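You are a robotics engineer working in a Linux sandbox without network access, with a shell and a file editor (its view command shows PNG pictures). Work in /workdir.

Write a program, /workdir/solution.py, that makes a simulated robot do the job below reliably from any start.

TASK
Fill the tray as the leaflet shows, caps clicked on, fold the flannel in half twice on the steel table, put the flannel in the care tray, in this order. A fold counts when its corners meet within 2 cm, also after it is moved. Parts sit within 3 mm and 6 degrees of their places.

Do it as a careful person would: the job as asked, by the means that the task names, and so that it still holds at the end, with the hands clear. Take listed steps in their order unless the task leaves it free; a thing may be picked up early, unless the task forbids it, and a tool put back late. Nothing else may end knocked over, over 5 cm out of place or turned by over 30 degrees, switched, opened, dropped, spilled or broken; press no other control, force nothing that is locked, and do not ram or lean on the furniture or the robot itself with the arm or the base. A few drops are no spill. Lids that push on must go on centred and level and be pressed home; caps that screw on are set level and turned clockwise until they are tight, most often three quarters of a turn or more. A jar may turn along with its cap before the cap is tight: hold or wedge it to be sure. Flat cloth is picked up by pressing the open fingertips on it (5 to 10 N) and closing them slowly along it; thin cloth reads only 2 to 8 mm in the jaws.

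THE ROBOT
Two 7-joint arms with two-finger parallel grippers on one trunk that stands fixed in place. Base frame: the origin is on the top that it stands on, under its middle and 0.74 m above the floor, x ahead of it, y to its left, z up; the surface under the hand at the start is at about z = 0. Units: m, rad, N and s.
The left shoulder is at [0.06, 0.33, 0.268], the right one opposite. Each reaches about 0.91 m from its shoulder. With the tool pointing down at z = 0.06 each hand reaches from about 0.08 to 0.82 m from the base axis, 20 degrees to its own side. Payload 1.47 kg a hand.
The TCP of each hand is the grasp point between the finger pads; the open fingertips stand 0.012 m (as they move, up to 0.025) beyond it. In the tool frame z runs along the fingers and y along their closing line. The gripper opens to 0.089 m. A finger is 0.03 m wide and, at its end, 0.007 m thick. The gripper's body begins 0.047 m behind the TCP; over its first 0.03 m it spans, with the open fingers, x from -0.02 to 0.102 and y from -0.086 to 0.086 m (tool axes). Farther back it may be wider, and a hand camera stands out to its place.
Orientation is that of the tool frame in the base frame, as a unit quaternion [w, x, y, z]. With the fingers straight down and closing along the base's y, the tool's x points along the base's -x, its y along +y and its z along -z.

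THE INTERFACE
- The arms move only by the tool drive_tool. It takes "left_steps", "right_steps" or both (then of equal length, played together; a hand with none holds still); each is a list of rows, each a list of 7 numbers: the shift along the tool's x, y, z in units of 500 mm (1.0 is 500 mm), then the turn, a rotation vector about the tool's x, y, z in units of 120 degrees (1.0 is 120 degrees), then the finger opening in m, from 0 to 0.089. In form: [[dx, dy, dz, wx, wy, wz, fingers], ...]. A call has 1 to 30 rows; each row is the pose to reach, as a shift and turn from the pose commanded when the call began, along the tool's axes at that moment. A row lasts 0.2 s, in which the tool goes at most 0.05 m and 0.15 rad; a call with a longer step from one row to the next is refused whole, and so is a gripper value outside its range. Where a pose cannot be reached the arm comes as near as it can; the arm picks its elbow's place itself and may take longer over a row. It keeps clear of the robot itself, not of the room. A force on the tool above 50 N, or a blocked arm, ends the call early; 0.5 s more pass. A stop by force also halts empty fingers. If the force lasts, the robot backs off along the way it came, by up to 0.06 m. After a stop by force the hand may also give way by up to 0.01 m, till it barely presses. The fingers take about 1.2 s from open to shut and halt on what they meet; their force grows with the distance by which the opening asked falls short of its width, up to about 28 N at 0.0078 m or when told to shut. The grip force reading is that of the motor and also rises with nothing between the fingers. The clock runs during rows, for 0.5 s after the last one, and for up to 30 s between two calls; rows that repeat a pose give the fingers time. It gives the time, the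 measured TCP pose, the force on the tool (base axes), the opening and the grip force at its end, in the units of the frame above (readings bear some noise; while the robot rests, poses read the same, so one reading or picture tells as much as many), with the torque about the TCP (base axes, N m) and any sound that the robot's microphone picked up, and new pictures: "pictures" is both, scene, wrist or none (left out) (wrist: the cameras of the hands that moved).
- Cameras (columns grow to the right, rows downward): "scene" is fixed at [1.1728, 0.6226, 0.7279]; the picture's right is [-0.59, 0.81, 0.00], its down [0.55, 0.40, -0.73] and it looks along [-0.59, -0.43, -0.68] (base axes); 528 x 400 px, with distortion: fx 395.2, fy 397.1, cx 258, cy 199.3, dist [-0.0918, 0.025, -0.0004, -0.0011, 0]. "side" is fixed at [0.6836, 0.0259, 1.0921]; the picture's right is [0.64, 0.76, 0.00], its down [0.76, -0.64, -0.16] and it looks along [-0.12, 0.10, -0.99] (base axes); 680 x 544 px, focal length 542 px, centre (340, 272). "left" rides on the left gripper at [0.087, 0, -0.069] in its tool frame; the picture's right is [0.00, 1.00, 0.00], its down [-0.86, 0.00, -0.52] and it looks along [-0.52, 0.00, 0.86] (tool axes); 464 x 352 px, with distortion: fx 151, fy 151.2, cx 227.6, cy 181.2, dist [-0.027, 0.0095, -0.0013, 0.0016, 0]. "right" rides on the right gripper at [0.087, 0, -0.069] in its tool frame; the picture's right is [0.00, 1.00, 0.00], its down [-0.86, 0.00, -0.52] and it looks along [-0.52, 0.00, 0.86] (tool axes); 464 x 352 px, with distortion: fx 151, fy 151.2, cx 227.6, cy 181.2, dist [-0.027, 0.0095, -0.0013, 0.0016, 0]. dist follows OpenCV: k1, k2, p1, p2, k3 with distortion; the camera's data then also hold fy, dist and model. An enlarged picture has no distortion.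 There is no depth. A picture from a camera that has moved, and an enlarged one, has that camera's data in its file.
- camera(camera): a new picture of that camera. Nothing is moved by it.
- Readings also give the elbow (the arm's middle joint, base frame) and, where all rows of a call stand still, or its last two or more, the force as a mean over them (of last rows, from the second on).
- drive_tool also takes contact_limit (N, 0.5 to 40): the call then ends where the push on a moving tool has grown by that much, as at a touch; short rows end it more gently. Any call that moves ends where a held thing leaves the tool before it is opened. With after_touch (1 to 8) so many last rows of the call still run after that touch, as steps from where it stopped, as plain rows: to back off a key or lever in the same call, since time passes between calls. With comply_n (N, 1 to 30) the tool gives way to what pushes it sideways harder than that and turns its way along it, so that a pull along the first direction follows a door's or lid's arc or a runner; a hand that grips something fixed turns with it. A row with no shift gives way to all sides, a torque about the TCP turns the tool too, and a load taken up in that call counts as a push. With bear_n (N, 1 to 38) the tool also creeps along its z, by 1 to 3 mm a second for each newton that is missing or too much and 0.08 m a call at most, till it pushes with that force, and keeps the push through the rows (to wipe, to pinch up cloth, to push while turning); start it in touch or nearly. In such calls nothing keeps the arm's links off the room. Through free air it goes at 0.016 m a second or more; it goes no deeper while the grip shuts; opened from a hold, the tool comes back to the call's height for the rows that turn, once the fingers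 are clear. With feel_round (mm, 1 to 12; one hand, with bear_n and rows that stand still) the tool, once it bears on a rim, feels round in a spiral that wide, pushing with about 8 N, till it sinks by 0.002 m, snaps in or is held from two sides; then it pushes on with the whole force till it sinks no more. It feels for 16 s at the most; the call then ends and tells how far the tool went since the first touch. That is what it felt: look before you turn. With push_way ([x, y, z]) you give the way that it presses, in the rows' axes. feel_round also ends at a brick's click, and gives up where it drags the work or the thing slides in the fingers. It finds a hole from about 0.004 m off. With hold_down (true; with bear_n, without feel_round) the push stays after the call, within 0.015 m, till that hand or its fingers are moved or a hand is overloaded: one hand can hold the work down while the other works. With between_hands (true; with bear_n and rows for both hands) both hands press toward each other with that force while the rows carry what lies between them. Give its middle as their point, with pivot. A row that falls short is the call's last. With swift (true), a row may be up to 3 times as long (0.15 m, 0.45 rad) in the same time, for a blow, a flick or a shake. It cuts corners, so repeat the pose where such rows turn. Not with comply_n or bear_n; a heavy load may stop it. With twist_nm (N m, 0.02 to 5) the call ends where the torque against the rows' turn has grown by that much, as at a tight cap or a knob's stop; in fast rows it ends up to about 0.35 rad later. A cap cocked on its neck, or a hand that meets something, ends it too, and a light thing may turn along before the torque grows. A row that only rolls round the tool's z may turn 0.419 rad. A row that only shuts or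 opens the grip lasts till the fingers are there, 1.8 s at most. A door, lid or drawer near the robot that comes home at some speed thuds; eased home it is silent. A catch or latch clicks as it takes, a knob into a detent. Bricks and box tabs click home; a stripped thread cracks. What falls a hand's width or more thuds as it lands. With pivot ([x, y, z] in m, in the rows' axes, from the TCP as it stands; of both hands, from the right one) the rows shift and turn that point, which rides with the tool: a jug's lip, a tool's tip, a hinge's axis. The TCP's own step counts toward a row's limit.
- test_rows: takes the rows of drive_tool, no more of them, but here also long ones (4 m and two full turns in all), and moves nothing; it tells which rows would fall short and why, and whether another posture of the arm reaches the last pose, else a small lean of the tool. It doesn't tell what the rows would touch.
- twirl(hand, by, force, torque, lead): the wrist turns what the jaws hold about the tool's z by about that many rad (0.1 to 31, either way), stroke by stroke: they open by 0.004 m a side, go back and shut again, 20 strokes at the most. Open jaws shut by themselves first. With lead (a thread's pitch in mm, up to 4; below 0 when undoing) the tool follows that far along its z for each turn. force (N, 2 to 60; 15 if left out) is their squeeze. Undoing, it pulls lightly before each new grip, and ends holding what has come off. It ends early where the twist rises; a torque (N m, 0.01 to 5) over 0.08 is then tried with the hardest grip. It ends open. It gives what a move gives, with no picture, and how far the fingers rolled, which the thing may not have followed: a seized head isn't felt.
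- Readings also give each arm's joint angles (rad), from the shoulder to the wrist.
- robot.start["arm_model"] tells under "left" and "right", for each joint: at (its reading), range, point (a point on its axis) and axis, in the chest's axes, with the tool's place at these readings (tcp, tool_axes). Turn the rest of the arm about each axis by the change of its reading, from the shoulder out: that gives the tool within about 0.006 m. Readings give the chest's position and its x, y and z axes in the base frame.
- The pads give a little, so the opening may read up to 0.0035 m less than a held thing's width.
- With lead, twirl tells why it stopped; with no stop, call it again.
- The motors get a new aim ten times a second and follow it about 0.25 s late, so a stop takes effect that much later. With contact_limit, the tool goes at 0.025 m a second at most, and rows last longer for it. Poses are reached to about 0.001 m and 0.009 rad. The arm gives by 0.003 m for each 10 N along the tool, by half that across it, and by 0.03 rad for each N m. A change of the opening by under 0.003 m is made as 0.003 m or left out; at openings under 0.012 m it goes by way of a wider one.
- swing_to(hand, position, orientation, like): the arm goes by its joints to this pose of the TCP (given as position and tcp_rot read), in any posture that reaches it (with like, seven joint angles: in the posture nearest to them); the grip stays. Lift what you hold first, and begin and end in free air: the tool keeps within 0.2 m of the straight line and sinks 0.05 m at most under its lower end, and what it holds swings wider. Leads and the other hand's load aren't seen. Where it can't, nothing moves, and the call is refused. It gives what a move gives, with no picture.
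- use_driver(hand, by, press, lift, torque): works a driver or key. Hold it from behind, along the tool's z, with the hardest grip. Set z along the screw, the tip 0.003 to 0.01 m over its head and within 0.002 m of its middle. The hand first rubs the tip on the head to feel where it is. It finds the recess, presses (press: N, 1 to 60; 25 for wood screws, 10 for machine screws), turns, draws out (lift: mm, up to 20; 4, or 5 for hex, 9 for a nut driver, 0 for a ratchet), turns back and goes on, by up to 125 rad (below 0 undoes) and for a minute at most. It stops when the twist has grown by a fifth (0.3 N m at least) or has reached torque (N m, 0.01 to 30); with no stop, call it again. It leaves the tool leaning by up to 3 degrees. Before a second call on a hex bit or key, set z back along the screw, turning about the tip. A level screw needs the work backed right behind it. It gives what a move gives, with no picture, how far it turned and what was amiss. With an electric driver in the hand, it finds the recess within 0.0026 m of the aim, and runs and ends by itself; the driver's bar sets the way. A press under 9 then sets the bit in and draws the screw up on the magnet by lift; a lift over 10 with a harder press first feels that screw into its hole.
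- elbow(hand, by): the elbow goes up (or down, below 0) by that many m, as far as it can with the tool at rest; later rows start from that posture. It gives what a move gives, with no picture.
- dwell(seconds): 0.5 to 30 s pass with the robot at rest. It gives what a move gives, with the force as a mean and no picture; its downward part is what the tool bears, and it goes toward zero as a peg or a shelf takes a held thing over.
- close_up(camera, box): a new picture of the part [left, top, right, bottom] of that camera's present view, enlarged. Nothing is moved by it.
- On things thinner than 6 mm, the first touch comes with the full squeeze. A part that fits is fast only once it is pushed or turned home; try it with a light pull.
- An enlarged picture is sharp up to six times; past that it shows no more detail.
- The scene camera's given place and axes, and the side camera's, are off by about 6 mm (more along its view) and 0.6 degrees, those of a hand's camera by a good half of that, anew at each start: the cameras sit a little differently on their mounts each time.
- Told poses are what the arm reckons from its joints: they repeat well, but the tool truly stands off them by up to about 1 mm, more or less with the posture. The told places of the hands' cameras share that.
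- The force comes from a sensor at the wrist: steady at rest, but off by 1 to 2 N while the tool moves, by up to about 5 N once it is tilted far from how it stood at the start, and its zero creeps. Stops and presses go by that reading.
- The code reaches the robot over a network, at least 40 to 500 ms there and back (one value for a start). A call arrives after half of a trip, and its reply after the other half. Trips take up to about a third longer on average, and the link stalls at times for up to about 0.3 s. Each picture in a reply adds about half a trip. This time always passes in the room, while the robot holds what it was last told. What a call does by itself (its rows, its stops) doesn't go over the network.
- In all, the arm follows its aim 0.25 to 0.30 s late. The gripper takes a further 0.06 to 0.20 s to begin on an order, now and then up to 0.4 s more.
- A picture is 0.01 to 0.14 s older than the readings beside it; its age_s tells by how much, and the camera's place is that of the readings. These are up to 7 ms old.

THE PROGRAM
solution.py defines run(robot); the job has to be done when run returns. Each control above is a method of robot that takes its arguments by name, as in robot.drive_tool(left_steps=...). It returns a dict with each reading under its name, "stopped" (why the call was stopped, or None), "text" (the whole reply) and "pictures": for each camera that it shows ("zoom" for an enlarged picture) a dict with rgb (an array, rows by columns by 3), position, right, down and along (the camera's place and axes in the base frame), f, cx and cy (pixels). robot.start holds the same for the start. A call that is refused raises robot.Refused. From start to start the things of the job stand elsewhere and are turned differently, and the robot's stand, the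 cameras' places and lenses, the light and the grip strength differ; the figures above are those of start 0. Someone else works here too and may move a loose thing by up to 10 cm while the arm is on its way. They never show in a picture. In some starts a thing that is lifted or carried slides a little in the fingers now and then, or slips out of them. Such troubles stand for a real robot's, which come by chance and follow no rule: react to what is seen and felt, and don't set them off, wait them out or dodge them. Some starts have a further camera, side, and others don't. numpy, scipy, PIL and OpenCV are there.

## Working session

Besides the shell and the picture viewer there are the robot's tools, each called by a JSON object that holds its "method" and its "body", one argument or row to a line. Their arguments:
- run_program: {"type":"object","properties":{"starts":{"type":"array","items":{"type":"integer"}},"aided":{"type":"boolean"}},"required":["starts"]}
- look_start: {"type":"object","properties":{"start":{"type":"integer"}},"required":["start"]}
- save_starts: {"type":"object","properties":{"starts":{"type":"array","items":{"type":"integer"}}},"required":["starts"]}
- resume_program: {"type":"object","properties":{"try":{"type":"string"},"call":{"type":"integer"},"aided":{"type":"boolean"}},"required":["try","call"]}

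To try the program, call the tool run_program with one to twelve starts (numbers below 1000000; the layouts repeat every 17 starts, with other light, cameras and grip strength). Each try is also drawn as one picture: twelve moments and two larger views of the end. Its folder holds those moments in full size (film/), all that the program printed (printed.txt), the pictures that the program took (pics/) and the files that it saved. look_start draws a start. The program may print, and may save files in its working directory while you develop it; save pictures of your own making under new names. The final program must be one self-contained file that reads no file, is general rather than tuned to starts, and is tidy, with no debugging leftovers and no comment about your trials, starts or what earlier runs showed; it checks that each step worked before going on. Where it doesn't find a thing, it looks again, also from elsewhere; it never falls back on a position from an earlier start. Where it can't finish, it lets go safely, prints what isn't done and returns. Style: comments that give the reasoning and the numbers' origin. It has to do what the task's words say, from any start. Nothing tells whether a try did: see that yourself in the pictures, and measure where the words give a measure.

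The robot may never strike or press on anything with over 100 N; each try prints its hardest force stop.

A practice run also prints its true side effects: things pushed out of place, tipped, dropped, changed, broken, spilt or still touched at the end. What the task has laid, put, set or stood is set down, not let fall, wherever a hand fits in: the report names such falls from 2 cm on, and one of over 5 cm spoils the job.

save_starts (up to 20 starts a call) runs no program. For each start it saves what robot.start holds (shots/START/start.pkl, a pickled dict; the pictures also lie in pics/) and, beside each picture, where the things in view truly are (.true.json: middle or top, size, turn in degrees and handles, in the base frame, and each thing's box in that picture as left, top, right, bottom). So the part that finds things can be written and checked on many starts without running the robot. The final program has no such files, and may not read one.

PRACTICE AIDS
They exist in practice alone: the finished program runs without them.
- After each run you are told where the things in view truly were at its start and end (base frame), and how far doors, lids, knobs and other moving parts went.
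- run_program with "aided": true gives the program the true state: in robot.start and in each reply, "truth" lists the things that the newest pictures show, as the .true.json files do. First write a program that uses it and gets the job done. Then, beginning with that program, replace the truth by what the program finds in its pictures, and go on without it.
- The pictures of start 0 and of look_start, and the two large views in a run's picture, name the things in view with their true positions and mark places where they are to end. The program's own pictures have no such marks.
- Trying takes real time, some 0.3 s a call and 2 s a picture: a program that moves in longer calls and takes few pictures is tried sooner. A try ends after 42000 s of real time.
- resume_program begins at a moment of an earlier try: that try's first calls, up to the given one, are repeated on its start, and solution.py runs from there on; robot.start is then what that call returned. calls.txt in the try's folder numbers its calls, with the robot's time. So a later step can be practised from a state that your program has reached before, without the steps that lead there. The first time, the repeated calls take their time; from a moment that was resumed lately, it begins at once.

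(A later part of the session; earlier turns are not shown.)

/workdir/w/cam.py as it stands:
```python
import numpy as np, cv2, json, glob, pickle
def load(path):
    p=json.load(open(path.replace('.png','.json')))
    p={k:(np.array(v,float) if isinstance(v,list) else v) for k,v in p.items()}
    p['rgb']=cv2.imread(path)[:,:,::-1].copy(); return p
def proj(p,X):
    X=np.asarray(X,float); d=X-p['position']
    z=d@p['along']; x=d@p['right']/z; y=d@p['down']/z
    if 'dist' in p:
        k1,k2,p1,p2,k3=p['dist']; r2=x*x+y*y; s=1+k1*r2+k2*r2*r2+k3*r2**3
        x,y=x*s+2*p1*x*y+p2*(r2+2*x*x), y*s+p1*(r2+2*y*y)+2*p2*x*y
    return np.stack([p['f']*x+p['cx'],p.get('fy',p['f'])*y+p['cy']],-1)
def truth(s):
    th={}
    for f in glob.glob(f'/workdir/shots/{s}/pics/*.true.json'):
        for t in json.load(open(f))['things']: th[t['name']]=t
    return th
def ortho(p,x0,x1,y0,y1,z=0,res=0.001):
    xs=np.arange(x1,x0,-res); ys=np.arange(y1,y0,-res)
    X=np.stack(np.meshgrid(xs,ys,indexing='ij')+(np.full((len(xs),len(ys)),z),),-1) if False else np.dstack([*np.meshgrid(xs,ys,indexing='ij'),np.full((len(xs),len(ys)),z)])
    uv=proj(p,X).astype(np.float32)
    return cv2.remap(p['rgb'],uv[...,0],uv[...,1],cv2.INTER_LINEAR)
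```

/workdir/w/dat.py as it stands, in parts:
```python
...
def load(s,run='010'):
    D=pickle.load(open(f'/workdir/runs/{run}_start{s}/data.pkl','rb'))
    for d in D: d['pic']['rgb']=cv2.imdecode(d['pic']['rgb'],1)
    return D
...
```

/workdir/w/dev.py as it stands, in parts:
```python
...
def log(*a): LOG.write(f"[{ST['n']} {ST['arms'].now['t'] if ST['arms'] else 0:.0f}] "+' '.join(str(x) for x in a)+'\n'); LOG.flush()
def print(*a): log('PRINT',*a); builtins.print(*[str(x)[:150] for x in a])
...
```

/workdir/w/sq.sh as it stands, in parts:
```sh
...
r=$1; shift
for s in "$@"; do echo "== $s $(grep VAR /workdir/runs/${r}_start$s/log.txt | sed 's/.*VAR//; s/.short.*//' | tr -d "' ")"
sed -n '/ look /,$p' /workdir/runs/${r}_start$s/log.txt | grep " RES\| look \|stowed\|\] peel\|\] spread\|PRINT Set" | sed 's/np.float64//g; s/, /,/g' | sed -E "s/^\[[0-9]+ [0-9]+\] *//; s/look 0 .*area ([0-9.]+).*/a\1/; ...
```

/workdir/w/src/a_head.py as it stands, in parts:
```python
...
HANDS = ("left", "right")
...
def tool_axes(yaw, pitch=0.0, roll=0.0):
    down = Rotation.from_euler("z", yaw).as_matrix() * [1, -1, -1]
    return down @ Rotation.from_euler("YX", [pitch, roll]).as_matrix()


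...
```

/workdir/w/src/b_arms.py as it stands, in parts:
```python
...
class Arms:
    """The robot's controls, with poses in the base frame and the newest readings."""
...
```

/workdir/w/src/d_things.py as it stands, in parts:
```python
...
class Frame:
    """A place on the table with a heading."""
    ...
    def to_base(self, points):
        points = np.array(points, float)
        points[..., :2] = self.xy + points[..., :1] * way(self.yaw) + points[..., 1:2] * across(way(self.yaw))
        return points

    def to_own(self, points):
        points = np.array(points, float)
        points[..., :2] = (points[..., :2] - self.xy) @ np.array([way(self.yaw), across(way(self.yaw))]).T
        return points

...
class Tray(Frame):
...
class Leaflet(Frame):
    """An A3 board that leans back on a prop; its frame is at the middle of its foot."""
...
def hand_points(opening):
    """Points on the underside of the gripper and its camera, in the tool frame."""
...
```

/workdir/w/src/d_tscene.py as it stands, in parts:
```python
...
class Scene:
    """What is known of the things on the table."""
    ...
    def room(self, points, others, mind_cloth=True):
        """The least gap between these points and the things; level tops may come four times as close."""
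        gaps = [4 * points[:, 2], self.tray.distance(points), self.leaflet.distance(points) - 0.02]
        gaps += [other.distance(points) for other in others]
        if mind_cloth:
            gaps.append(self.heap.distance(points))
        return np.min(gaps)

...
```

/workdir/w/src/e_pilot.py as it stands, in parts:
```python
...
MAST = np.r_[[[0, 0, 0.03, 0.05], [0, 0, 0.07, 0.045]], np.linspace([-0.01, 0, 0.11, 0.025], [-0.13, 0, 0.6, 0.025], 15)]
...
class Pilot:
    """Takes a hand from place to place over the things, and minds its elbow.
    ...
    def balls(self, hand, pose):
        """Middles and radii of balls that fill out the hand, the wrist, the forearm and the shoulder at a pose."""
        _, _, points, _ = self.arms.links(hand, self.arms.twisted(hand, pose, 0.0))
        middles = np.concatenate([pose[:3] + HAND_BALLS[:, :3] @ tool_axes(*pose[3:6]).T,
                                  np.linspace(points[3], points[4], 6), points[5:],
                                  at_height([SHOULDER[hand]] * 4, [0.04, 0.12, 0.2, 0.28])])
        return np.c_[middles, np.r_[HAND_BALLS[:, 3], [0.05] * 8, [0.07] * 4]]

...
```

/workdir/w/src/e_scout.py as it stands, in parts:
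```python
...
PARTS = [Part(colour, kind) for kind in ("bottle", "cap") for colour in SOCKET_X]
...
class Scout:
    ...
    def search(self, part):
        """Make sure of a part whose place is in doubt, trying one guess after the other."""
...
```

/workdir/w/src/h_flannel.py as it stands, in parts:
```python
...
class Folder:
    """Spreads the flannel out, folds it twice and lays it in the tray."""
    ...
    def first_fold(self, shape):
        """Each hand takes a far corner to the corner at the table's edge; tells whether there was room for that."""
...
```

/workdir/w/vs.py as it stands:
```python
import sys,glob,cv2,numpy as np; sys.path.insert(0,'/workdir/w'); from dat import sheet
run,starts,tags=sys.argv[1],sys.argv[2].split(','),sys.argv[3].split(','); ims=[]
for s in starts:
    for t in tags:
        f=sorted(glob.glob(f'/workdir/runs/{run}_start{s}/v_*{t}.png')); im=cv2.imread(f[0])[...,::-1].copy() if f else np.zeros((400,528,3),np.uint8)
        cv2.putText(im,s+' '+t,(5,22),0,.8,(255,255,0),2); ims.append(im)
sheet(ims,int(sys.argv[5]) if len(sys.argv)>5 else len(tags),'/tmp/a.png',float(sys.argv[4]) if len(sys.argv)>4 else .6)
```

```bash
cd /workdir/w; cat dat.py; cat d11.py; sed -n 1,200p fake.py | head -150
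```

```text
import pickle,cv2,numpy as np,sys,glob
sys.path.insert(0,'/workdir/w')
def lib(*extra):
    src=''.join(open(f).read() for f in sorted(glob.glob('/workdir/w/src/*.py')) if not extra or f.split('/')[-1][0] in extra[0]); g={'__name__':'__main__'}; exec(compile(src,'lib','exec'),g); return g
def load(s,run='010'):
    D=pickle.load(open(f'/workdir/runs/{run}_start{s}/data.pkl','rb'))
    for d in D: d['pic']['rgb']=cv2.imdecode(d['pic']['rgb'],1)
    return D
def mount(s,run='010'):
    l=[l for l in open(f'/workdir/runs/{run}_start{s}/log.txt') if l.startswith('mount')][0]; return np.array(l.split('[')[1].split(']')[0].split(),float)
def sheet(ims,cols,out,scale=1):
    from PIL import Image
    ims=[np.clip(i,0,255).astype(np.uint8) for i in ims]; h=max(i.shape[0] for i in ims); w=max(i.shape[1] for i in ims)
    M=np.zeros((h*((len(ims)+cols-1)//cols),w*cols,3),np.uint8)
    for k,i in enumerate(ims): M[k//cols*h:k//cols*h+i.shape[0],k%cols*w:k%cols*w+i.shape[1]]=i if i.ndim==3 else i[...,None]
    if scale!=1: M=cv2.resize(M,None,fx=scale,fy=scale,interpolation=cv2.INTER_AREA)
    Image.fromarray(M).save(out)
STARTS=[102,103,104,105,106,107,109,111,113,114,115,117]
COL={'antiseptic spray bottle':'orange','mouth drops bottle':'blue','wound gel jar':'white','wound powder shaker':'yellow','swab tube':'red'}
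NAME={(c,'bottle'):n for n,c in COL.items()}; NAME.update({(c,'cap'):c+' cap' for c in COL.values()}); KEY={n:k for k,n in NAME.items()}
np.set_printoptions(precision=2,suppress=True,linewidth=200)
from dat import *
g=lib(); globals().update({k:v for k,v in g.items() if k!='__name__'})
def L(s,run='011'): return pickle.load(open(f'/workdir/runs/{run}_start{s}/data.pkl','rb'))
def V(d): return View(dict(d['pic'],rgb=cv2.imdecode(d['pic']['rgb'],1)),d['tool'],d['mount'])
def ttray(d): t=d['truth']['care tray']; return Tray(np.array(t['centre'][:2]),rad(t['yaw']))
def draw(im,v,pts,c=(255,0,255)):
    for u in v.project(pts): cv2.circle(im,tuple(np.clip(u,-99,999).astype(int)),0,c,-1)
    return im
"offline tray world: kinematics, crude contact, painter renderer"
import sys,pickle,os,time; sys.path.insert(0,'/workdir/w'); import numpy as np, cv2
from scipy.spatial.transform import Rotation as Rot
from cam import truth,proj
from dat import lib,NAME
G=lib(); globals().update({k:G[k] for k in 'Part Tray Leaflet Scene UP SIZES SQUARE TRAY_HALF BAY_HALF BAY_Y DECK_Z SEAT_Z FLOOR_Z at_height circle replace hand_points tip_length unit way'.split()})
RGB=dict(red=(170,35,30),orange=(230,110,30),yellow=(220,185,40),blue=(35,75,180),white=(225,222,215))
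CLOTH=[]
class Fake:
    class Refused(Exception): pass
    def __init__(s,k,seed=0,pdrop=0):
        s.start=pickle.load(open(f'/workdir/shots/{k}/start.pkl','rb')); T=__import__('plan').full(k); s.now=dict(s.start); s.rng=np.random.default_rng(seed); s.pdrop=pdrop; s.n=0
        s.w=Scene(); s.w.tray=Tray(np.array(T['care tray']['centre'][:2]),np.radians(T['care tray']['yaw'])); L=T['leaflet']; y=np.radians(L['yaw'])
        s.w.leaflet=Leaflet(np.array(L['centre'][:2])-.0965*way(y+np.pi/2),y); s.edge=np.array(T['steel table']['top'][:2])@way(np.radians(135))-.375
        s.parts={}
        for (c,kd),n in NAME.items():
            p=np.array(T[n]['centre'][:2]) if n in T else np.array([.8,.1]); s.parts[f'{c} {kd}']=Part(c,kd,at_height(p,0))
        s.heap=np.array(T['flannel']['own_corners'])[[0,1,2,3]]; s.held=None; s.snapped=set(); s.mount=s.rng.normal(0,.003,3); s.moved=False; s.drops=0; s.warned=0
    def fk(s,h,q):
        m=s.start['arm_model'][h]; R=np.eye(3); t=np.array([0,0,.268]); P=[];A=[]
        for p,a,d in zip(np.array(m['point']),np.array(m['axis']),np.asarray(q)-m['at']):
            P.append(R@p+t); A.append(R@a); Q=cv2.Rodrigues(a/np.linalg.norm(a)*d)[0]; t=t+R@(p-Q@p); R=R@Q
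        return R@m['tcp']+t, R@np.array(m['tool_axes']).T, np.array(P), np.array(A)
    def R(s,h): return Rot.from_quat(np.roll(s.now[h+'_tcp_rot'],-1)).as_matrix()
    def floor(s,p):
        seat=s.w.seat(p); off=np.linalg.norm((p.base-seat.base)[:2])
        if p.upright and off<.0013: return seat.base[2]
        if p.upright and off<.012: return DECK_Z if p.kind=='bottle' else SEAT_Z+SIZES[p.colour][1]
        return s.w.ground(p.middle[:2])
    def low(s,p): return min(p.base[2],p.top[2])-p.radius*np.sqrt(max(0,1-p.axis[2]**2))*(not p.upright)
    def settle(s,n,axis=None):
        p=s.parts[n]; a=p.axis if axis is None else axis; a=UP*np.sign(a[2]) if abs(a[2])>.9 else unit(a*[1,1,0]); f=s.floor(p)
        if axis is None and s.low(p)-f>.02: print('   FALL',n,round(s.low(p)-f,3))
        xy=s.w.seat(p).base[:2] if f==s.w.seat(p).base[2] else p.middle[:2]
        s.parts[n]=replace(p,axis=a,base=at_height(xy,f+(p.height/2 if a[2] else p.radius))-p.height/2*a); s.held=None
    def place(s,p,R):
        if s.held: n,b,a=s.held; s.parts[n]=replace(s.parts[n],base=p+R@b,axis=R@a)
    def touch(s,p,R,w):
        if s.held and s.low(s.parts[s.held[0]])<s.floor(s.parts[s.held[0]]): return 'held'
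        H=p+hand_points(w)@R.T
        if H[:,2].min()<-.0005: return 'table'
        if s.w.tray.distance(H).min()<-.002: return 'tray'
        for n,q in s.parts.items():
            if (not s.held or n!=s.held[0]) and np.linalg.norm(q.middle-p)<.2 and q.distance(H).min()<-.0015 and (q.holds(H).any() or q.kind=='cap'): return n
    def drive_tool(s,**kw):
        stop=None; heard=''
        for h in('left','right'):
            rows=kw.get(h+'_steps')
            if not rows: continue
            assert len(rows)<=30; p0=np.array(s.now[h+'_position']); R0=s.R(h); q=np.array(s.now[h+'_joint angles']); pp,Rp=p0,R0; w=s.now[h+'_width']; n=len(rows)
            for r in rows:
                r=np.array(r); p=p0+R0@r[:3]*.5; R=R0@Rot.from_rotvec(r[3:6]*np.radians(120)).as_matrix(); assert np.linalg.norm(p-pp)<.0501 and Rot.from_matrix(R@Rp.T).magnitude()<.151 and 0<=r[6]<=.089,(r,p-pp)
                if h=='left':
                    if s.held and r[6]>w+.002: s.settle(s.held[0])
                    if not s.held and r[6]<w:
                        for nm,t in s.parts.items():
                            c=(np.linspace(t.base,t.top,15)-p)@R; k=(abs(c[:,0])<.017)&(abs(c[:,1])<w/2)&(c[:,2]<.025+(t.radius if not t.upright else 0))&(c[:,2]>-.01)
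                            if k.any() and r[6]<2*t.radius<w: s.held=(nm,(t.base-p)@R*[1,0,1]+s.rng.normal(0,.0007,3)*[1,0,1],unit(t.axis@R*[1,0,1]))
                    w=2*s.parts[s.held[0]].radius-.001 if s.held else r[6]
                    if not s.held and kw.get('contact_limit')==8:
                        for nm,t in s.parts.items():
                            if np.linalg.norm((t.middle-pp-.025*R[:,2])[:2])<.012 and t.distance(pp+.025*R[:,2])<.005: s.parts[nm]=t.moved((p-pp)*[1,1,0])
                    if 'feel_round' in kw and s.held:
                        t=s.parts[s.held[0]]; d=(s.w.seat(t).base-t.base)*[1,1,0]
                        if np.linalg.norm(d)<.005: p=p0=p+d
                    for f in np.linspace(0,1,int(np.linalg.norm(p-pp)/.0005)+2)[1:] if 'contact_limit' in kw else [1]:
                        x=pp+f*(p-pp); s.place(x,R); t=s.touch(x,R,w)
                        if t and 'contact_limit' in kw and (p-pp)[2]<-1e-5:
                            stop='touch'; p=x
                            if 'cap' in t and kw['contact_limit']>25 and t not in s.snapped: heard='snap'; s.snapped.add(t)
                            elif t!='held' and 'cap' not in t: print('   touched',t)
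                            break
                        elif t and (p-pp)[2]<=1e-5 and kw.get('contact_limit')!=8 and np.linalg.norm(p-pp)>1e-4: print('   BUMP',t,round(s.now['t']))
                    if s.held and p[2]>.085 and s.rng.random()<s.pdrop and s.drops<3:
                        nm=s.held[0]; t=s.parts[nm]; s.drops+=1
                        for _ in range(99):
                            xy=t.middle[:2]+s.rng.normal(0,.03+_*.002,2); ring=circle(at_height(xy,.02),t.height/2+.003 if t.kind=='bottle' else t.radius+.004)[0]
                            if s.w.tray.distance(ring).min()>0 and xy@way(np.radians(135))>s.edge+.04 and s.w.leaflet.distance(ring).min()>.02 and min(o.distance(ring).min() for m,o in s.parts.items() if m!=nm)>0: break
                        s.parts[nm]=replace(t,base=at_height(xy,.1)); a=at_height(way(s.rng.uniform(0,7)),0) if t.kind=='bottle' or s.rng.random()<.4 else UP*s.rng.choice([-1,1])
                        s.settle(nm,a); heard='thud'; w=r[6]; print('   DROP',nm,s.parts[nm].middle.round(3),a.round(1))
                else: w=r[6]
                if r[6]==0 and CLOTH: w=.012
                pp,Rp=p,R
                for _ in range(2):
                    x,Rc,P,A=s.fk(h,q); J=np.vstack([np.cross(A,x-P).T,A.T]); q=q+J.T@np.linalg.solve(J@J.T+1e-4*np.eye(6),np.r_[p-x,Rot.from_matrix(R@Rc.T).as_rotvec()])
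                if (np.abs(q[[0,1,2,4,6]])>[3.05,2.03,3.05,3.05,3.05]).any() or q[3]<.1 or q[5]<.1 or P[3][2]<.14: 
                    if s.now['t']>s.warned: print('   LIMIT',h,q.round(1),round(s.now['t'])); s.warned=s.now['t']+5
                if stop: break
            s.now.update({h+'_position':p.tolist(),h+'_tcp_rot':np.roll(Rot.from_matrix(R).as_quat(),1).tolist(),h+'_width':w,h+'_joint angles':q.tolist()})
        s.now['t']+=.2*n+.7; s.now['stopped']=stop; return dict(s.now,heard=heard,text='')
    def swing_to(s,hand,position,orientation,like): s.now[hand+'_joint angles']=like; s.now['t']+=2; s.now['stopped']=None; return dict(s.now)
    def pic(s,h):
        R=s.R(h); c=dict(s.start['pictures'][h]); c.update(position=s.now[h+'_position']+R@np.array([.087,0,-.069]),right=R[:,1],down=R@np.array([-.8557,0,-.5174]),along=R@np.array([-.5174,0,.8557])); return c
    def render(s,c):
        t=dict(c,position=c['position']+s.R('left')@s.mount); eye=t['position']; im=np.zeros((704,928,3),np.uint8); im[:]=(130,115,90); tr=s.w.tray
        def poly(P,col,hull=False):
            P=np.array(P)
            if not hull: P=np.concatenate([np.linspace(a,b,40) for a,b in zip(P,np.roll(P,-1,0))])
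            z=(P-eye)@t['along']; P=P+np.maximum(.25*np.linalg.norm(P-eye,axis=1)-z,0)[:,None]*t['along']; uv=(np.clip(proj(t,P)*2+.5,-2e4,2e4)*16).astype(np.int32)
            cv2.fillPoly(im,[cv2.convexHull(uv) if hull else uv],tuple(map(float,col)),cv2.LINE_8,4)
        poly(G['Frame'](s.edge*way(np.radians(135)),np.radians(45)).to_base([[-.3,0,0],[1.1,0,0],[1.1,.75,0],[-.3,.75,0]]),(110,112,115))
        poly(s.w.leaflet.face(SQUARE[:,0]*.21,(SQUARE[:,1]>0)*.297),(215,200,175))
        box=lambda h,y,z:tr.to_base(at_height(SQUARE*h+[0,y],z)); poly(np.r_[box(TRAY_HALF,0,0),box(TRAY_HALF,0,DECK_Z)],(30,45,28),True); poly(box(TRAY_HALF,0,DECK_Z),(75,100,65)); poly(box(BAY_HALF,BAY_Y,DECK_Z),(45,65,40))
        for cl,z in SIZES.items(): poly(circle(tr.socket(cl),z[0]+.0041)[0],RGB[cl],True); poly(circle(tr.socket(cl),z[0]+.0008)[0],(20,28,18),True)
        segs=[]; poly(s.heap,(45,135,130),True)
        for p in s.parts.values():
            rims=p.rims.copy(); rims[0,0]=p.radius
            if p.upright and p.kind=='bottle' and np.linalg.norm((p.base-s.w.seat(p).base)[:2])<.003: rims[:,1]=np.maximum(rims[:,1],DECK_Z-p.base[2])
            L=[]
            for i,((r0,z0),(r1,z1)) in enumerate(zip(rims,rims[1:])):
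                white=p.kind=='bottle' and (z0>=SIZES[p.colour][3]-.0004 or (i==1 and p.colour!='white')); col=np.array(RGB['white' if white else p.colour])*(.72 if abs(r0-r1)<.0005 else 1)
                L.append((np.r_[circle(p.base+z0*p.axis,r0,p.axis)[0],circle(p.base+z1*p.axis,r1,p.axis)[0]],col,(z0+z1)/2))
            e=(eye-p.base)@p.axis; L.sort(key=lambda l:-abs(l[2]-e))
            if e>p.height: L.append((circle(p.top,rims[-1,0],p.axis)[0],RGB[p.colour] if p.kind=='cap' else (190,190,185),0))
            if e<0: L.append((circle(p.base,p.radius,p.axis)[0],RGB[p.colour],0)); L+=[(circle(p.base,p.rims[0,0],p.axis)[0],np.array(RGB[p.colour])*.65,0)]*(p.kind=='cap')
            segs.append((np.linalg.norm(p.middle-eye),L))
        for _,L in sorted(segs,key=lambda x:-x[0]):
            for P,col,_ in L: poly(P,col,True)
        im=cv2.GaussianBlur(cv2.resize(im,(464,352),interpolation=cv2.INTER_AREA).astype(np.float32),(0,0),.7)+s.rng.normal(0,2,(352,464,3)); s.n+=1; s.now['t']+=.3
        c['rgb']=np.clip(im,0,255).astype(np.uint8); s.last=c['rgb']; return c
    def camera(s,camera): return dict(text='',pictures={camera:s.render(s.pic(camera))})
    def close_up(s,camera,box):
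        c=s.pic(camera); k=464/(box[2]-box[0]); c.pop('dist'); c.pop('fy'); c.update(f=c['f']*k,cx=(c['cx']-box[0])*k,cy=(c['cy']-box[1])*k); return dict(text='',pictures={'zoom':s.render(c)})
def trace(r):
    F=G['Filler']; ch=F.check_hold
    def check(s,*a):
        h0=s.carried(); v=ch(s,*a); h=s.carried(); t=r.parts[str(h)]; r.ims.append(r.last)
        print(round(r.now['t']),h,'before',(h0.base-t.base)*1e3,'after',(h.base-t.base)*1e3,np.degrees(h.axis-t.axis),'tray',(s.scene.tray.socket(h.colour)-r.w.tray.socket(h.colour))[:2]*1e3); return v
    r.ims=[]; S=G['Scout']; rec=S.recognise; sd=F.set_down
    def recog(s,part,views,reach,*a,**k):
        o=rec(s,part,views,reach,*a,**k); part=part[0]; t=r.parts[str(part)]
        if r.drops and (o is None or len(views)>1): print('  rec',len(views),part,'true',t.axis.round(1),'guess',part.axis.round(1),(part.middle-t.middle)*1e3,'->',o and (o.axis.round(1),(o.middle-t.middle)*1e3)); r.ims.append(r.last)
        return o
    def setd(s): sd(s); print('  set down, pitch',np.degrees(s.arms.pose('left')[4]).round())
    ch_=F.choose
    def choose(s,part,*a,**k):
        st=ch_(s,part,*a,**k)
        if st.room<-.003:
            H=st.position+hand_points(st.opening)@G['tool_axes'](st.yaw,st.pitch).T; print('  room',np.degrees([st.yaw,st.pitch]),st.room,'z',H[:,2].min(),'tray',s.scene.tray.distance(H).min(),'leaf',s.scene.leaflet.distance(H).min(),{str(o):o.distance(H).min().round(3) for o in s.scene.others(part) if o.distance(H).min()<.01})
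        return st
    so=S.sort_out
    def sort(s,v):
        so(s,v)
        for n,t in r.parts.items():
            if n not in map(str,s.scene.placed) and (n not in s.scene.loose or np.linalg.norm(s.scene.loose[n].middle-t.middle)>.02): print('  sort: missed',n,t.middle.round(2),n in s.scene.loose,[round(float(q),2) for q,o in s.options if str(o)==n and np.linalg.norm(o.middle-t.middle)<.02 and q>0][:5],sorted([round(float(q),2) for q,o in s.options if str(o)==n])[-3:]); r.ims+=[x.rgb for x in v[:9:3]]
    S.sort_out=sort; F.choose=choose; S.recognise=recog; F.set_down=setd
def cloth(r,skip):
    F=G['Folder']; fs=F.fold_and_stow
    def after(name,lo,hi):
        f=getattr(F,name)
```

```bash
cd /workdir; for s in 546 556 559 563 573 576 580 590 593 597 607 610; do echo "== $s $(grep VAR runs/018_start$s/log.txt | sed 's/.*askew//; s/peel.*//' | tr -d "' ")"; grep -E " RES " runs/018_start$s/log.txt | sed -E "s/^\[[0-9]+ [0-9]+\] *RES//; s/, /,/g; s/\['(first|second)_fold'\]//; s/\['stow'\]/T/; s/base \[([-0-9]+),([-0-9]+).*/@\1,\2/" | tr '\n' '|' ; echo; done
```

```text
== 546 :{left:0.014,right:0.003},

== 556 :{left:0.01,right:0.009},
  STRIP [[10,0,13],[13,-9,16]] @96,28|  STACK [[12,-8,5],[8,2,11],[-5,6,21]] max 22 @71,31| T STACK [[11,-8,3],[6,3,9],[-12,9,19]] max 29 @545,233|
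== 559 :{left:0.016,right:-0.002},
  STRIP [[15,6,10],[0,-3,18]] @41,32|  STACK [[0,0,6],[-4,8,10],[-9,1,21]] max 9 @25,29| T STACK [[2,-2,5],[-2,9,9],[-5,3,20]] max 12 @447,240|  STRIP [[15,6,-2],[1,-8,12]] @39,37|  STACK [[2,-8,9],[-26,9,7],[-23,8,13]] max 33 @-34,43|
== 563 :{left:0.016,right:-0.002},
  STRIP [[19,2,14],[-2,-1,17]] @21,33|  STACK [[-3,1,5],[4,6,10],[8,1,21]] max 11 @40,21| T STACK [[3,-3,4],[12,1,7],[13,-1,17]] max 13 @542,221|
== 573 :{left:0.014,right:0.003},
  STRIP [[8,1,12],[1,12,16]] @92,40|  STACK [[2,12,4],[4,18,9],[-19,25,22]] max 31 @50,50|
== 576 :{left:0.01,right:0.009},
  STRIP [[7,7,10],[10,-4,16]] @41,35|  STACK [[9,-1,5],[4,6,11],[-9,1,25]] max 18 @27,32| T STACK [[11,2,2],[8,10,10],[-8,7,26]] max 19 @447,238|
== 580 :{left:0.01,right:0.009},
  STRIP [[11,4,8],[9,-9,18]] @17,39|  STACK [[11,-5,5],[13,3,10],[-1,2,21]] max 13 @37,21| T STACK [[13,-6,3],[11,3,8],[-4,3,20]] max 19 @547,224|
== 590 :{left:0.016,right:-0.002},
  STRIP [[23,13,6],[4,-3,13]] @92,39|  STACK [[4,-1,6],[-4,13,8],[-14,10,22]] max 20 @78,39| T STACK [[3,-1,5],[-6,16,6],[-9,15,19]] max 20 @539,247|
== 593 :{left:0.014,right:0.003},
  STRIP [[13,7,7],[11,-7,18]] @42,36|  STACK [[11,-4,5],[1,8,13],[-10,6,23]] max 23 @-4,38| T STACK [[4,-5,4],[-5,10,12],[-18,6,24]] max 24 @454,239|
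== 597 :{left:0.014,right:0.003},
  STRIP [[21,6,7],[10,-11,18]] @18,39|  STACK [[11,-9,5],[17,-6,10],[11,-14,24]] max 18 @5,36| T STACK [[17,-5,0],[25,1,3],[21,-10,20]] max 25 @544,240|  STRIP [[21,7,5],[1,-8,15]] @33,36|  STACK [[1,-7,8],[-11,13,12],[-11,11,22]] max 24 @19,34| T STACK [[11,-9,5],[-3,12,12],[0,5,21]] max 25 @541,223|
== 607 :{left:0.01,right:0.009},
  STRIP [[8,7,9],[12,-4,16]] @95,29|  STACK [[11,-2,5],[6,6,11],[-5,-2,22]] max 16 @75,24| T STACK [[8,-3,4],[3,4,12],[-11,0,25]] max 20 @541,244|  STRIP [[10,-4,9],[13,-9,2]] @106,31|  STACK [[8,-13,4],[8,-4,10],[1,4,15]] max 18 @52,53| T STACK [[22,-3,0],[23,6,5],[11,14,15]] max 23 @559,248|
== 610 :{left:0.016,right:-0.002},
  STRIP [[17,7,8],[3,-6,16]] @42,36|  STACK [[2,-2,6],[-6,8,10],[-14,4,22]] max 17 @28,35| T STACK [[-1,-1,6],[-5,10,10],[-15,10,21]] max 18 @450,234|  STRIP [[14,0,3],[-7,3,4]] @45,49|  STACK [[-7,3,5],[-6,-1,13],[-14,3,17]] max 14 @8,42| T STACK [[0,1,6],[-6,1,13],[-12,6,17]] max 13 @443,233|
```

```bash
cd /workdir; python3 - <<'E'
import re,glob,numpy as np
for f in sorted(glob.glob('runs/018*/log.txt')):
    L=open(f).read().splitlines(); 
    for i,l in enumerate(L):
        if l.endswith('] second_fold'):
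            out=[]
            for m in L[i+1:i+14]:
                if ' corner ' in m: out.append(re.sub(r'.* corner ','',m).replace(' ',''))
                if ' take ' in m: out.append('w'+re.search(r"\((0\.\d+)",m).group(1))
                if ' lay ' in m: out.append('lay'+re.search(r"\((.*)\)",m).group(1).replace(' ',''))
                if ' RES ' in m:
                    s=np.array(eval(re.search(r'STACK (\[\[.*\]\])',m).group(1))); out.append('ERR %s base %s'%((s[1]+s[2]-s[0])[:2]/2,m.split('base')[1])); break
            print(f[14:17],' '.join(out))
E
```

```text
556 [384,50]->[384,49] w0.008 [63,30]->[62,30] lay0.008,[115,98,54] ERR [-4.5  8. ] base  [71, 31, 3]
559 [333,44]->[332,43] w0.0081 [20,33]->[23,31] lay0.0081,[78,97,54] ERR [-6.5  4.5] base  [25, 29, 3]
559 [331,60]->[331,60] w0.0076 [18,40]->[3,41] [3,41]->[-11,42] [-11,42]->[-25,43] lay0.0076,[29,110,54] ERR [-25.5  12.5] base  [-34, 43, 3]
563 [311,40]->[312,40] w0.0092 [19,33]->[24,30] [24,30]->[29,29] [29,29]->[32,26] lay0.0092,[88,92,54] ERR [7.5 3. ] base  [40, 21, 3]
573 [384,59]->[385,55] w0.0084 [71,22]->[66,26] [66,26]->[61,30] [61,30]->[55,34] lay0.0084,[105,103,54] ERR [-8.5 15.5] base  [50, 50, 3]
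576 [334,39]->[333,41] w0.0079 [17,37]->[16,34] lay0.0079,[73,100,54] ERR [-7.  4.] base  [27, 32, 3]
580 [308,32]->[308,33] w0.0079 [24,43]->[25,36] [25,36]->[24,32] [24,32]->[23,28] lay0.0079,[83,91,53] ERR [0.5 5. ] base  [37, 21, 3]
590 [381,40]->[381,43] w0.0078 [68,41]->[74,39] [74,39]->[74,38] lay0.0078,[131,102,54] ERR [-11.  12.] base  [78, 39, 6]
593 [332,38]->[331,40] w0.008 [16,40]->[9,39] [9,39]->[1,39] [1,39]->[-7,39] lay0.008,[50,103,54] ERR [-10.   9.] base  [-4, 38, 3]
597 [308,25]->[308,28] w0.0089 [24,46]->[15,46] [15,46]->[5,47] [5,47]->[-5,48] lay0.0089,[56,108,54] ERR [ 8.5 -5.5] base  [5, 36, 3]
597 [322,35]->[324,37] w0.0119 [16,38]->[15,36] lay0.0119,[74,99,54] ERR [-11.5  15.5] base  [19, 34, 3]
607 [386,42]->[384,44] w0.0087 [64,30]->[62,26] lay0.0087,[116,93,53] ERR [-5.  3.] base  [75, 24, 3]
607 [395,33]->[396,33] w0.008 [71,30]->[66,35] [66,35]->[60,40] [60,40]->[52,47] lay0.008,[110,110,53] ERR [0.5 6.5] base  [52, 53, 7]
610 [335,48]->[334,48] w0.0071 [21,38]->[27,36] [27,36]->[27,36] lay0.0071,[83,101,55] ERR [-11.   7.] base  [28, 35, 3]
610 [338,35]->[340,34] w0.0097 [27,50]->[22,47] [22,47]->[18,45] [18,45]->[14,45] lay0.0097,[75,104,54] ERR [-6.5 -0.5] base  [8, 42, 5]
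```

```bash
cd /workdir/w; python3 vs.py 018 563,580,597,559,593,610,556,590,573 over .75 3
```

```text
(no output)
```

View /tmp/a.png

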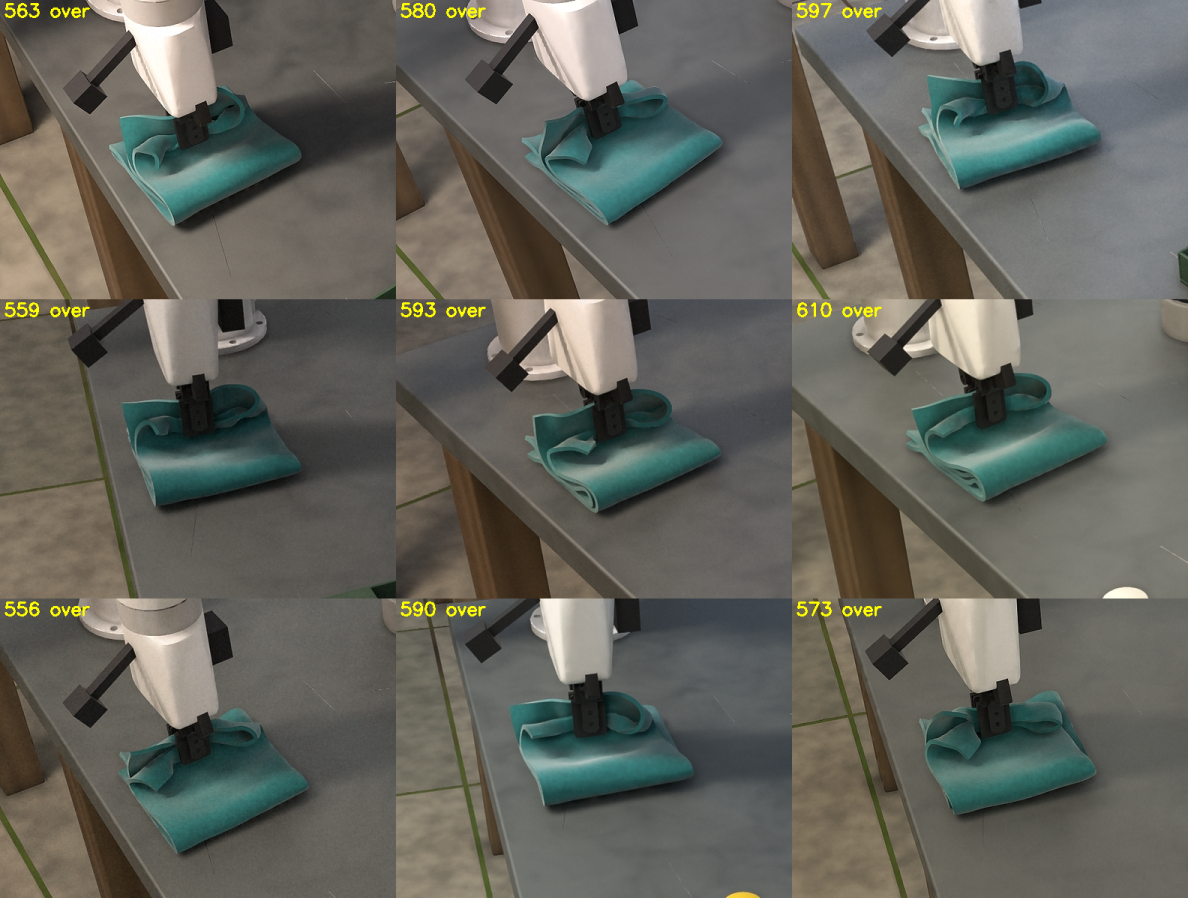

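```bash
cd /workdir/w; python3 - <<'E'
import pickle,numpy as np,glob
np.set_printoptions(precision=3,suppress=True,linewidth=200)
for f in sorted(glob.glob('../runs/018_start546/state_*.pkl'),key=lambda f:int(f.split('_')[-1][:-4]))[5:14]:
    s=pickle.load(open(f,'rb')); n=s['now']; print(f[-13:],np.array(n['left_position']),np.array(n['left_tcp_rot']),np.array(n['left_joint angles']),s['xy'])
E
sed -n 128,150p ../runs/018_start546/calls.txt; grep -n "def reachable" -A16 src/*.py; cat src/d_tscene.py
```

```text
/state_88.pkl [ 0.284 -0.002  0.311] [ 0.061  0.876 -0.464  0.114] [ 1.065 -0.475 -0.073  2.332 -0.044  1.023  0.038] None
state_103.pkl [ 0.42  -0.11   0.308] [ 0.053  0.897 -0.422  0.118] [ 0.949  0.099 -0.068  1.77   0.002  1.012  0.003] [ 0.461 -0.184]
state_115.pkl [0.582 0.32  0.329] [ 0.001  0.965 -0.261 -0.001] [ 0.536  0.178 -0.578  1.566  0.099  1.429 -0.578] [ 0.461 -0.184]
state_118.pkl [ 0.42  -0.133  0.31 ] [ 0.058  0.891 -0.435  0.117] [ 0.962  0.161 -0.058  1.691  0.012  1.028 -0.005] [ 0.46  -0.197]
state_131.pkl [ 0.408 -0.238  0.11 ] [ 0.001  0.744 -0.669  0.   ] [ 0.995  0.803  0.04   1.211 -0.03   1.127 -0.429] [ 0.46  -0.197]
state_138.pkl [ 0.407 -0.236  0.299] [ 0.002  0.744 -0.668  0.003] [ 1.014  0.948  0.031  0.407 -0.023  1.78  -0.438] None
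state_145.pkl [ 0.406 -0.236  0.301] [ 0.002  0.744 -0.668  0.004] [ 1.018  0.906  0.009  0.476 -0.005  1.751 -0.442] None
state_152.pkl [ 0.406 -0.234  0.304] [ 0.002  0.744 -0.668  0.004] [ 1.018  0.92   0.01   0.443 -0.005  1.77  -0.442] None
state_159.pkl [ 0.405 -0.234  0.308] [ 0.003  0.744 -0.668  0.004] [ 1.019  0.915  0.005  0.443 -0.002  1.773 -0.443] None
128 277.5 s drive_tool
129 278.8 s drive_tool
130 279.9 s drive_tool
131 281.0 s drive_tool
132 282.5 s drive_tool
133 284.4 s drive_tool
134 284.9 s close_up
135 286.7 s drive_tool
136 287.8 s drive_tool
137 288.9 s drive_tool
138 290.0 s drive_tool
139 291.5 s drive_tool
140 292.6 s drive_tool
141 292.9 s close_up
142 294.2 s drive_tool
143 295.3 s drive_tool
144 296.4 s drive_tool
145 297.5 s drive_tool
146 299.0 s drive_tool
147 300.2 s drive_tool
148 300.6 s close_up
149 301.9 s drive_tool
150 302.9 s drive_tool
src/d_things.py:185:def reachable(hand, position, axes):
src/d_things.py-186-    """Whether the arm has this pose with both its elbow and its wrist well bent."""
src/d_things.py-187-    # The wrist bends 0.247 behind the TCP and 0.076 aside; the links to it are 0.298 and 0.351 long.
src/d_things.py-188-    wrist = position - 0.247 * axes[:, 2] - SHOULDER[hand]
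src/d_things.py-189-    wrist -= 0.076 * unit(wrist - (wrist @ axes[:, 2]) * axes[:, 2])
src/d_things.py-190-    length = np.linalg.norm(wrist)
src/d_things.py-191-    if not 0.135 < length < 0.625:
src/d_things.py-192-        return False
src/d_things.py-193-    # The forearm's axis lies 0.22 rad steeper than its link.
src/d_things.py-194-    slope = np.arcsin(wrist[2] / length) - np.arccos((length ** 2 + 0.351 ** 2 - 0.298 ** 2) / (0.702 * length)) - 0.22
src/d_things.py-195-    forearm = np.append(np.cos(slope) * unit(wrist[:2]), np.sin(slope))
src/d_things.py-196-    return forearm @ axes[:, 2] < np.cos(0.35)
src/d_things.py-197-

# ---------------------------------------------------------------- finding the things

CELL = 0.004
AREA = np.stack(np.meshgrid(np.arange(-0.1, 1.1, CELL), np.arange(-0.45, 0.9, CELL), indexing="ij"), -1)


def overhead(views, image, points):
    """For each point, the mean of an image (a function of the view) over the views that show it."""
    shown = np.array([view.shows(points) for view in views])
    values = np.array([view.sample(image(view), points) for view in views])
    return (values * shown).sum(0) / np.maximum(shown.sum(0), 1)


def contrast(view, image, more, less, limit):
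    """By how much the image is higher at some points than at their partners, counted up to a limit."""
    rise = np.clip(view.sample(image, more) - view.sample(image, less), -limit, limit)
    return np.mean(rise * view.shows(more) * view.shows(less), -1)


class Heap(cKDTree):
    """The cells of the table that the flannel covers."""

    def distance(self, points):
        """The gap to it; it lies up to 0.06 high."""
        return np.maximum(self.query(points[..., :2], distance_upper_bound=0.1)[0] - CELL, points[..., 2] - 0.06)

    def holds(self, points):
        return (self.distance(points) < 0) & (points[..., 2] < 0.033)


class Scene:
    """What is known of the things on the table."""

    def __init__(self):
        self.table = self.tray = self.leaflet = self.heap = None
        self.tray_tone = None  # the tray's colour in this light, which sets it off from the flannel
        self.loose = {}  # by name, the parts that were found and are still to be placed
        self.placed = []  # the parts in the tray

    def seat(self, part):
        """The part as it is to stand in the tray."""
        shoulder = SIZES[part.colour][3] if part.kind == "cap" else 0
        return replace(part, base=self.tray.socket(part.colour, SEAT_Z + shoulder), axis=UP)

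    def others(self, *parts):
        everything = [*self.loose.values(), *map(self.seat, self.placed)]
        return [other for other in everything if str(other) not in map(str, parts)]

    def room(self, points, others, mind_cloth=True):
        """The least gap between these points and the things; level tops may come four times as close."""
        gaps = [4 * points[:, 2], self.tray.distance(points), self.leaflet.distance(points) - 0.02]
        gaps += [other.distance(points) for other in others]
        if mind_cloth:
            gaps.append(self.heap.distance(points))
        return np.min(gaps)

    def ground(self, xy):
        """The height of what a thing would lie on here."""
        low, high = self.tray.distance(np.array([[*xy, 0.0], [*xy, 0.02]]))
        return DECK_Z if high < 0 else FLOOR_Z if low < 0 else 0.0

    def find_table(self, views):
        """The table's free edge, about 45 degrees to the robot's right; the floor is yellower than the steel."""
        options = []
        warmths = [np.log((view.rgb[..., 0] + 3) / (view.rgb[..., 2] + 3)) for view in views]
        for yaw in rad(45) + span(rad(15), rad(0.5)):
            edges = np.outer(span(0.2, 0.002) - 0.4, across(way(yaw)))
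            inner, outer = (Frame(np.zeros(2), yaw).to_base(grid(np.arange(0, 0.9, 0.01), [side], [0]))
                            + at_height(edges, 0)[:, None] for side in (0.006, -0.006))
            scores = sum(contrast(view, warmth, outer, inner, 0.2) for view, warmth in zip(views, warmths))
            options.append((scores.max(), Frame(edges[scores.argmax()], yaw)))
        self.table = best(options)[1]

    def find_leaflet(self, views):
        """The leaflet is brighter than what lies round it, all along its outline."""
        places = grid(np.arange(0.1, 0.7, 0.015), np.arange(0.1, 0.8, 0.015), [0])
        options = []
        for yaw in self.table.yaw + span(rad(45), rad(3)):
            points, tangents = Leaflet(np.zeros(2), yaw).outline(0.04)
            inward = np.cross(np.cross(tangents[0], tangents[-1]), -tangents)
            inner, outer = (points + places[:, None] + depth * inward for depth in (0.011, -0.014))
            scores = sum(contrast(view, np.log(view.hsv[2] + 0.02), inner, outer, 0.4) for view in views)
            options.append((scores.max(), Leaflet(places[scores.argmax(), :2], yaw)))
        board = best(options)[1]
        match, self.leaflet = board.fitted([sight(view, board.outline(0.01)) for view in views], 0.02, 0.2)
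        return match > 0.3

    def find_tray(self, views):
        """The tray is a green square with no green round it; its outline tells which way it faces."""
        green = overhead(views, lambda view: view.colours["green"], at_height(AREA, DECK_Z / 2)).astype(np.float32)
        cells = grid(span(0.22, CELL), span(0.22, CELL))
        options = []
        for yaw in rad(np.arange(0, 90, 3)):
            out = np.abs(Frame(np.zeros(2), yaw).to_own(cells)).max(1).reshape(int(len(cells) ** 0.5), -1)
            scores = cv2.filter2D(green, -1, np.select([out < 0.128, out < 0.155], [1.0, -1.5]))
            options.append((scores.max(), Tray(AREA.reshape(-1, 2)[scores.argmax()], yaw)))
        square = best(options)[1]
        trays = [replace(square, yaw=square.yaw + rad(turn)) for turn in (0, 90, 180, 270)]
        match, tray = best(tray.fitted([sight(view, tray.outline()) for view in views], 0.03, 0.15) for tray in trays)
        if match > 0.22:
            self.tray = tray
        return match > 0.22

    def find_cloth(self, views):
        if self.tray_tone is None:
            floor = self.tray.to_base(grid(span(0.08, 0.01), span(0.08, 0.01), [FLOOR_Z]))
            self.tray_tone = np.median(overhead(views, lambda view: view.tones[1], floor))
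        teal = largest_patch(overhead(views, lambda view: view.cloth(self.tray_tone), at_height(AREA, 0.02)) > 0.4, 5)
        self.heap = Heap(AREA[teal])

    def spots(self, part, views):
        """The likeliest places for a part: blobs of its colour on the table, clear of the leaflet."""
        colour = overhead(views, lambda view: view.colours[part.colour], at_height(AREA, min(part.height / 2, 0.02)))
        blobs = gaussian_filter(colour, 0.008 / CELL) - gaussian_filter(colour, 0.025 / CELL)
        x, y = np.moveaxis(self.leaflet.to_own(AREA), -1, 0)
        # The table is 0.75 deep, and ends 1.05 beyond the mast.
        free = ((np.abs(x) > Leaflet.HALF) | (y < 0)) & (np.abs(self.table.to_own(AREA) - [0.52, 0.36]) < [0.5, 0.36]).all(-1)
        free &= np.abs(np.linalg.norm(AREA - SHOULDER["left"][:2], axis=-1) - 0.52) < 0.34
        peaks = free & (blobs == maximum_filter(blobs, 5)) & (blobs > 0.01)
        return AREA[peaks][np.argsort(-blobs[peaks])[:16 if part.colour == "white" else 5]]

    def guesses(self, part, views, axes):
        """(sureness, part) for each way that it might stand or lie at its likely places."""
        options = []
        for xy in self.spots(part, views):
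            # Only what has fallen can be in the tray without having been placed.
            if len(axes) == 1 and self.ground(xy):
                continue
            for axis in axes:
                middle = at_height(xy, self.ground(xy) + (part.height / 2 if axis[2] else part.radius))
                guess = replace(part, axis=axis, base=middle - part.height / 2 * axis)
                match, guess = guess.fitted(views, 0.018, finest=0.002)
                # A few outline points match by chance, so 40 misses are counted in.
                sureness = match.sum() / (len(match) + 40)
                options.append((sureness * min(1.0, guess.tint(views) / 0.45) if sureness > 0.1 else 0.0, guess))
        return options

    def assign(self, options, least, shunned):
        """Take the surest guesses first, for the parts not yet found, where nothing else is."""
        for sureness, guess in sorted(options, key=lambda option: -option[0]):
            taken = self.others() + [wrong for wrong in shunned if str(wrong) == str(guess)]
            if sureness > least and str(guess) not in self.loose and not any(map(guess.overlaps, taken)):
                self.loose[str(guess)] = guess
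```

```bash
cd /workdir/w; cat > st.py <<'E'
from d11 import *
class Rob:
    class Refused(Exception): pass
def state(run,s,n):
    S=pickle.load(open(f'/workdir/runs/{run}_start{s}/state_{n}.pkl','rb')); r=Rob(); r.start=S['start']; arms=Arms(r); arms.now=S['now']; sc=Scene()
    sc.table=Frame(*S['table']); sc.tray=Tray(*S['tray']); sc.leaflet=Leaflet(*S['leaflet']); pi=Pilot(arms,sc); sc.placed=[p for p in PARTS if str(p) in S['placed']]
    return Folder(arms,None,sc,pi,None)
class Sh:
    def __init__(s,c): s.c=c; s.middle=c.mean(0)
    def corners(s,y): return s.c
E
python3 - <<'E'
from st import *
for s,n,c in ((563,230,[[18,43],[315,50],[305,348],[7,342]]),(563,64,[[18,39],[313,36],[313,336],[12,337]]),(580,230,[[13,55],[310,49],[320,348],[17,351]])):
    f=state('018',s,n); G=f.gap
    def gap(paths):
        o=G(paths); out=[]
        for poses in zip(*paths.values()):
            poses=dict(zip(paths,poses)); l,r=(f.pilot.balls(h,poses[h]) for h in HANDS)
            d=[(cdist(a[:,:3],b[:,:3])-a[:,3:]-b[:,3]) for a,b in ((l,r),(l,MAST),(r,MAST))]
            out.append([round(x.min()*1e3) for x in d]+[tuple(int(i) for i in np.unravel_index(d[2].argmin(),d[2].shape))]+[round(1e3*f.scene.room(p[:3]+hand_points(p[6])@tool_axes(*p[3:6]).T,[],False)) for h,p in poses.items()])
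        print(round(o*1e3),np.degrees([paths[h][0][3]-f.scene.table.yaw for h in HANDS]),out); return -1
    f.gap=gap; f.first_fold(Sh(f.scene.table.to_base(np.array(c)/1e3)))
print(f.scene.table.to_own(np.zeros(2)))
E
```

```text
-3 [1.92 2.11] [[70, 188, -3, (2, 1), 24, 24], [68, 208, 53, (2, 1), 70, 120], [65, 216, 124, (0, 1), 220, 292], [63, 216, 156, (0, 1), 220, 296], [60, 216, 201, (2, 1), 99, 188], [58, 216, 216, (19, 0), 68, 68], [58, 216, 216, (19, 0), 68, 68]]
-14 [-178.08    2.11] [[-2, 141, -3, (2, 1), 24, 24], [-4, 177, 53, (2, 1), 70, 120], [-7, 216, 124, (0, 1), 220, 292], [-9, 216, 156, (0, 1), 220, 296], [-12, 216, 201, (2, 1), 99, 188], [-14, 216, 216, (19, 0), 68, 68], [-14, 216, 216, (19, 0), 68, 68]]
4 [0.   1.15] [[73, 199, 4, (2, 1), 24, 24], [70, 216, 60, (2, 1), 66, 120], [66, 216, 130, (0, 1), 220, 290], [63, 216, 162, (0, 1), 220, 295], [59, 216, 206, (2, 1), 100, 188], [57, 216, 216, (19, 0), 68, 68], [56, 216, 216, (19, 0), 68, 68]]
-16 [-180.      1.15] [[1, 151, 4, (2, 1), 24, 24], [-2, 187, 60, (2, 1), 66, 120], [-6, 216, 130, (0, 1), 220, 290], [-9, 216, 162, (0, 1), 220, 295], [-13, 216, 206, (2, 1), 100, 188], [-15, 216, 216, (19, 0), 68, 68], [-16, 216, 216, (19, 0), 68, 68]]
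-4 [-1.92 -0.77] [[75, 204, -4, (2, 1), 24, 24], [72, 216, 46, (2, 1), 56, 120], [68, 216, 113, (0, 1), 220, 284], [65, 216, 145, (0, 1), 220, 290], [61, 216, 188, (2, 1), 96, 188], [59, 216, 205, (2, 1), 68, 68], [58, 216, 216, (19, 0), 68, 68]]
-13 [-181.92   -0.77] [[3, 148, -4, (2, 1), 24, 24], [0, 179, 46, (2, 1), 56, 120], [-4, 216, 113, (0, 1), 220, 284], [-7, 216, 145, (0, 1), 220, 290], [-11, 216, 188, (2, 1), 96, 188], [-13, 216, 205, (2, 1), 68, 68], [-13, 216, 216, (19, 0), 68, 68]]
[0.   0.43]
```

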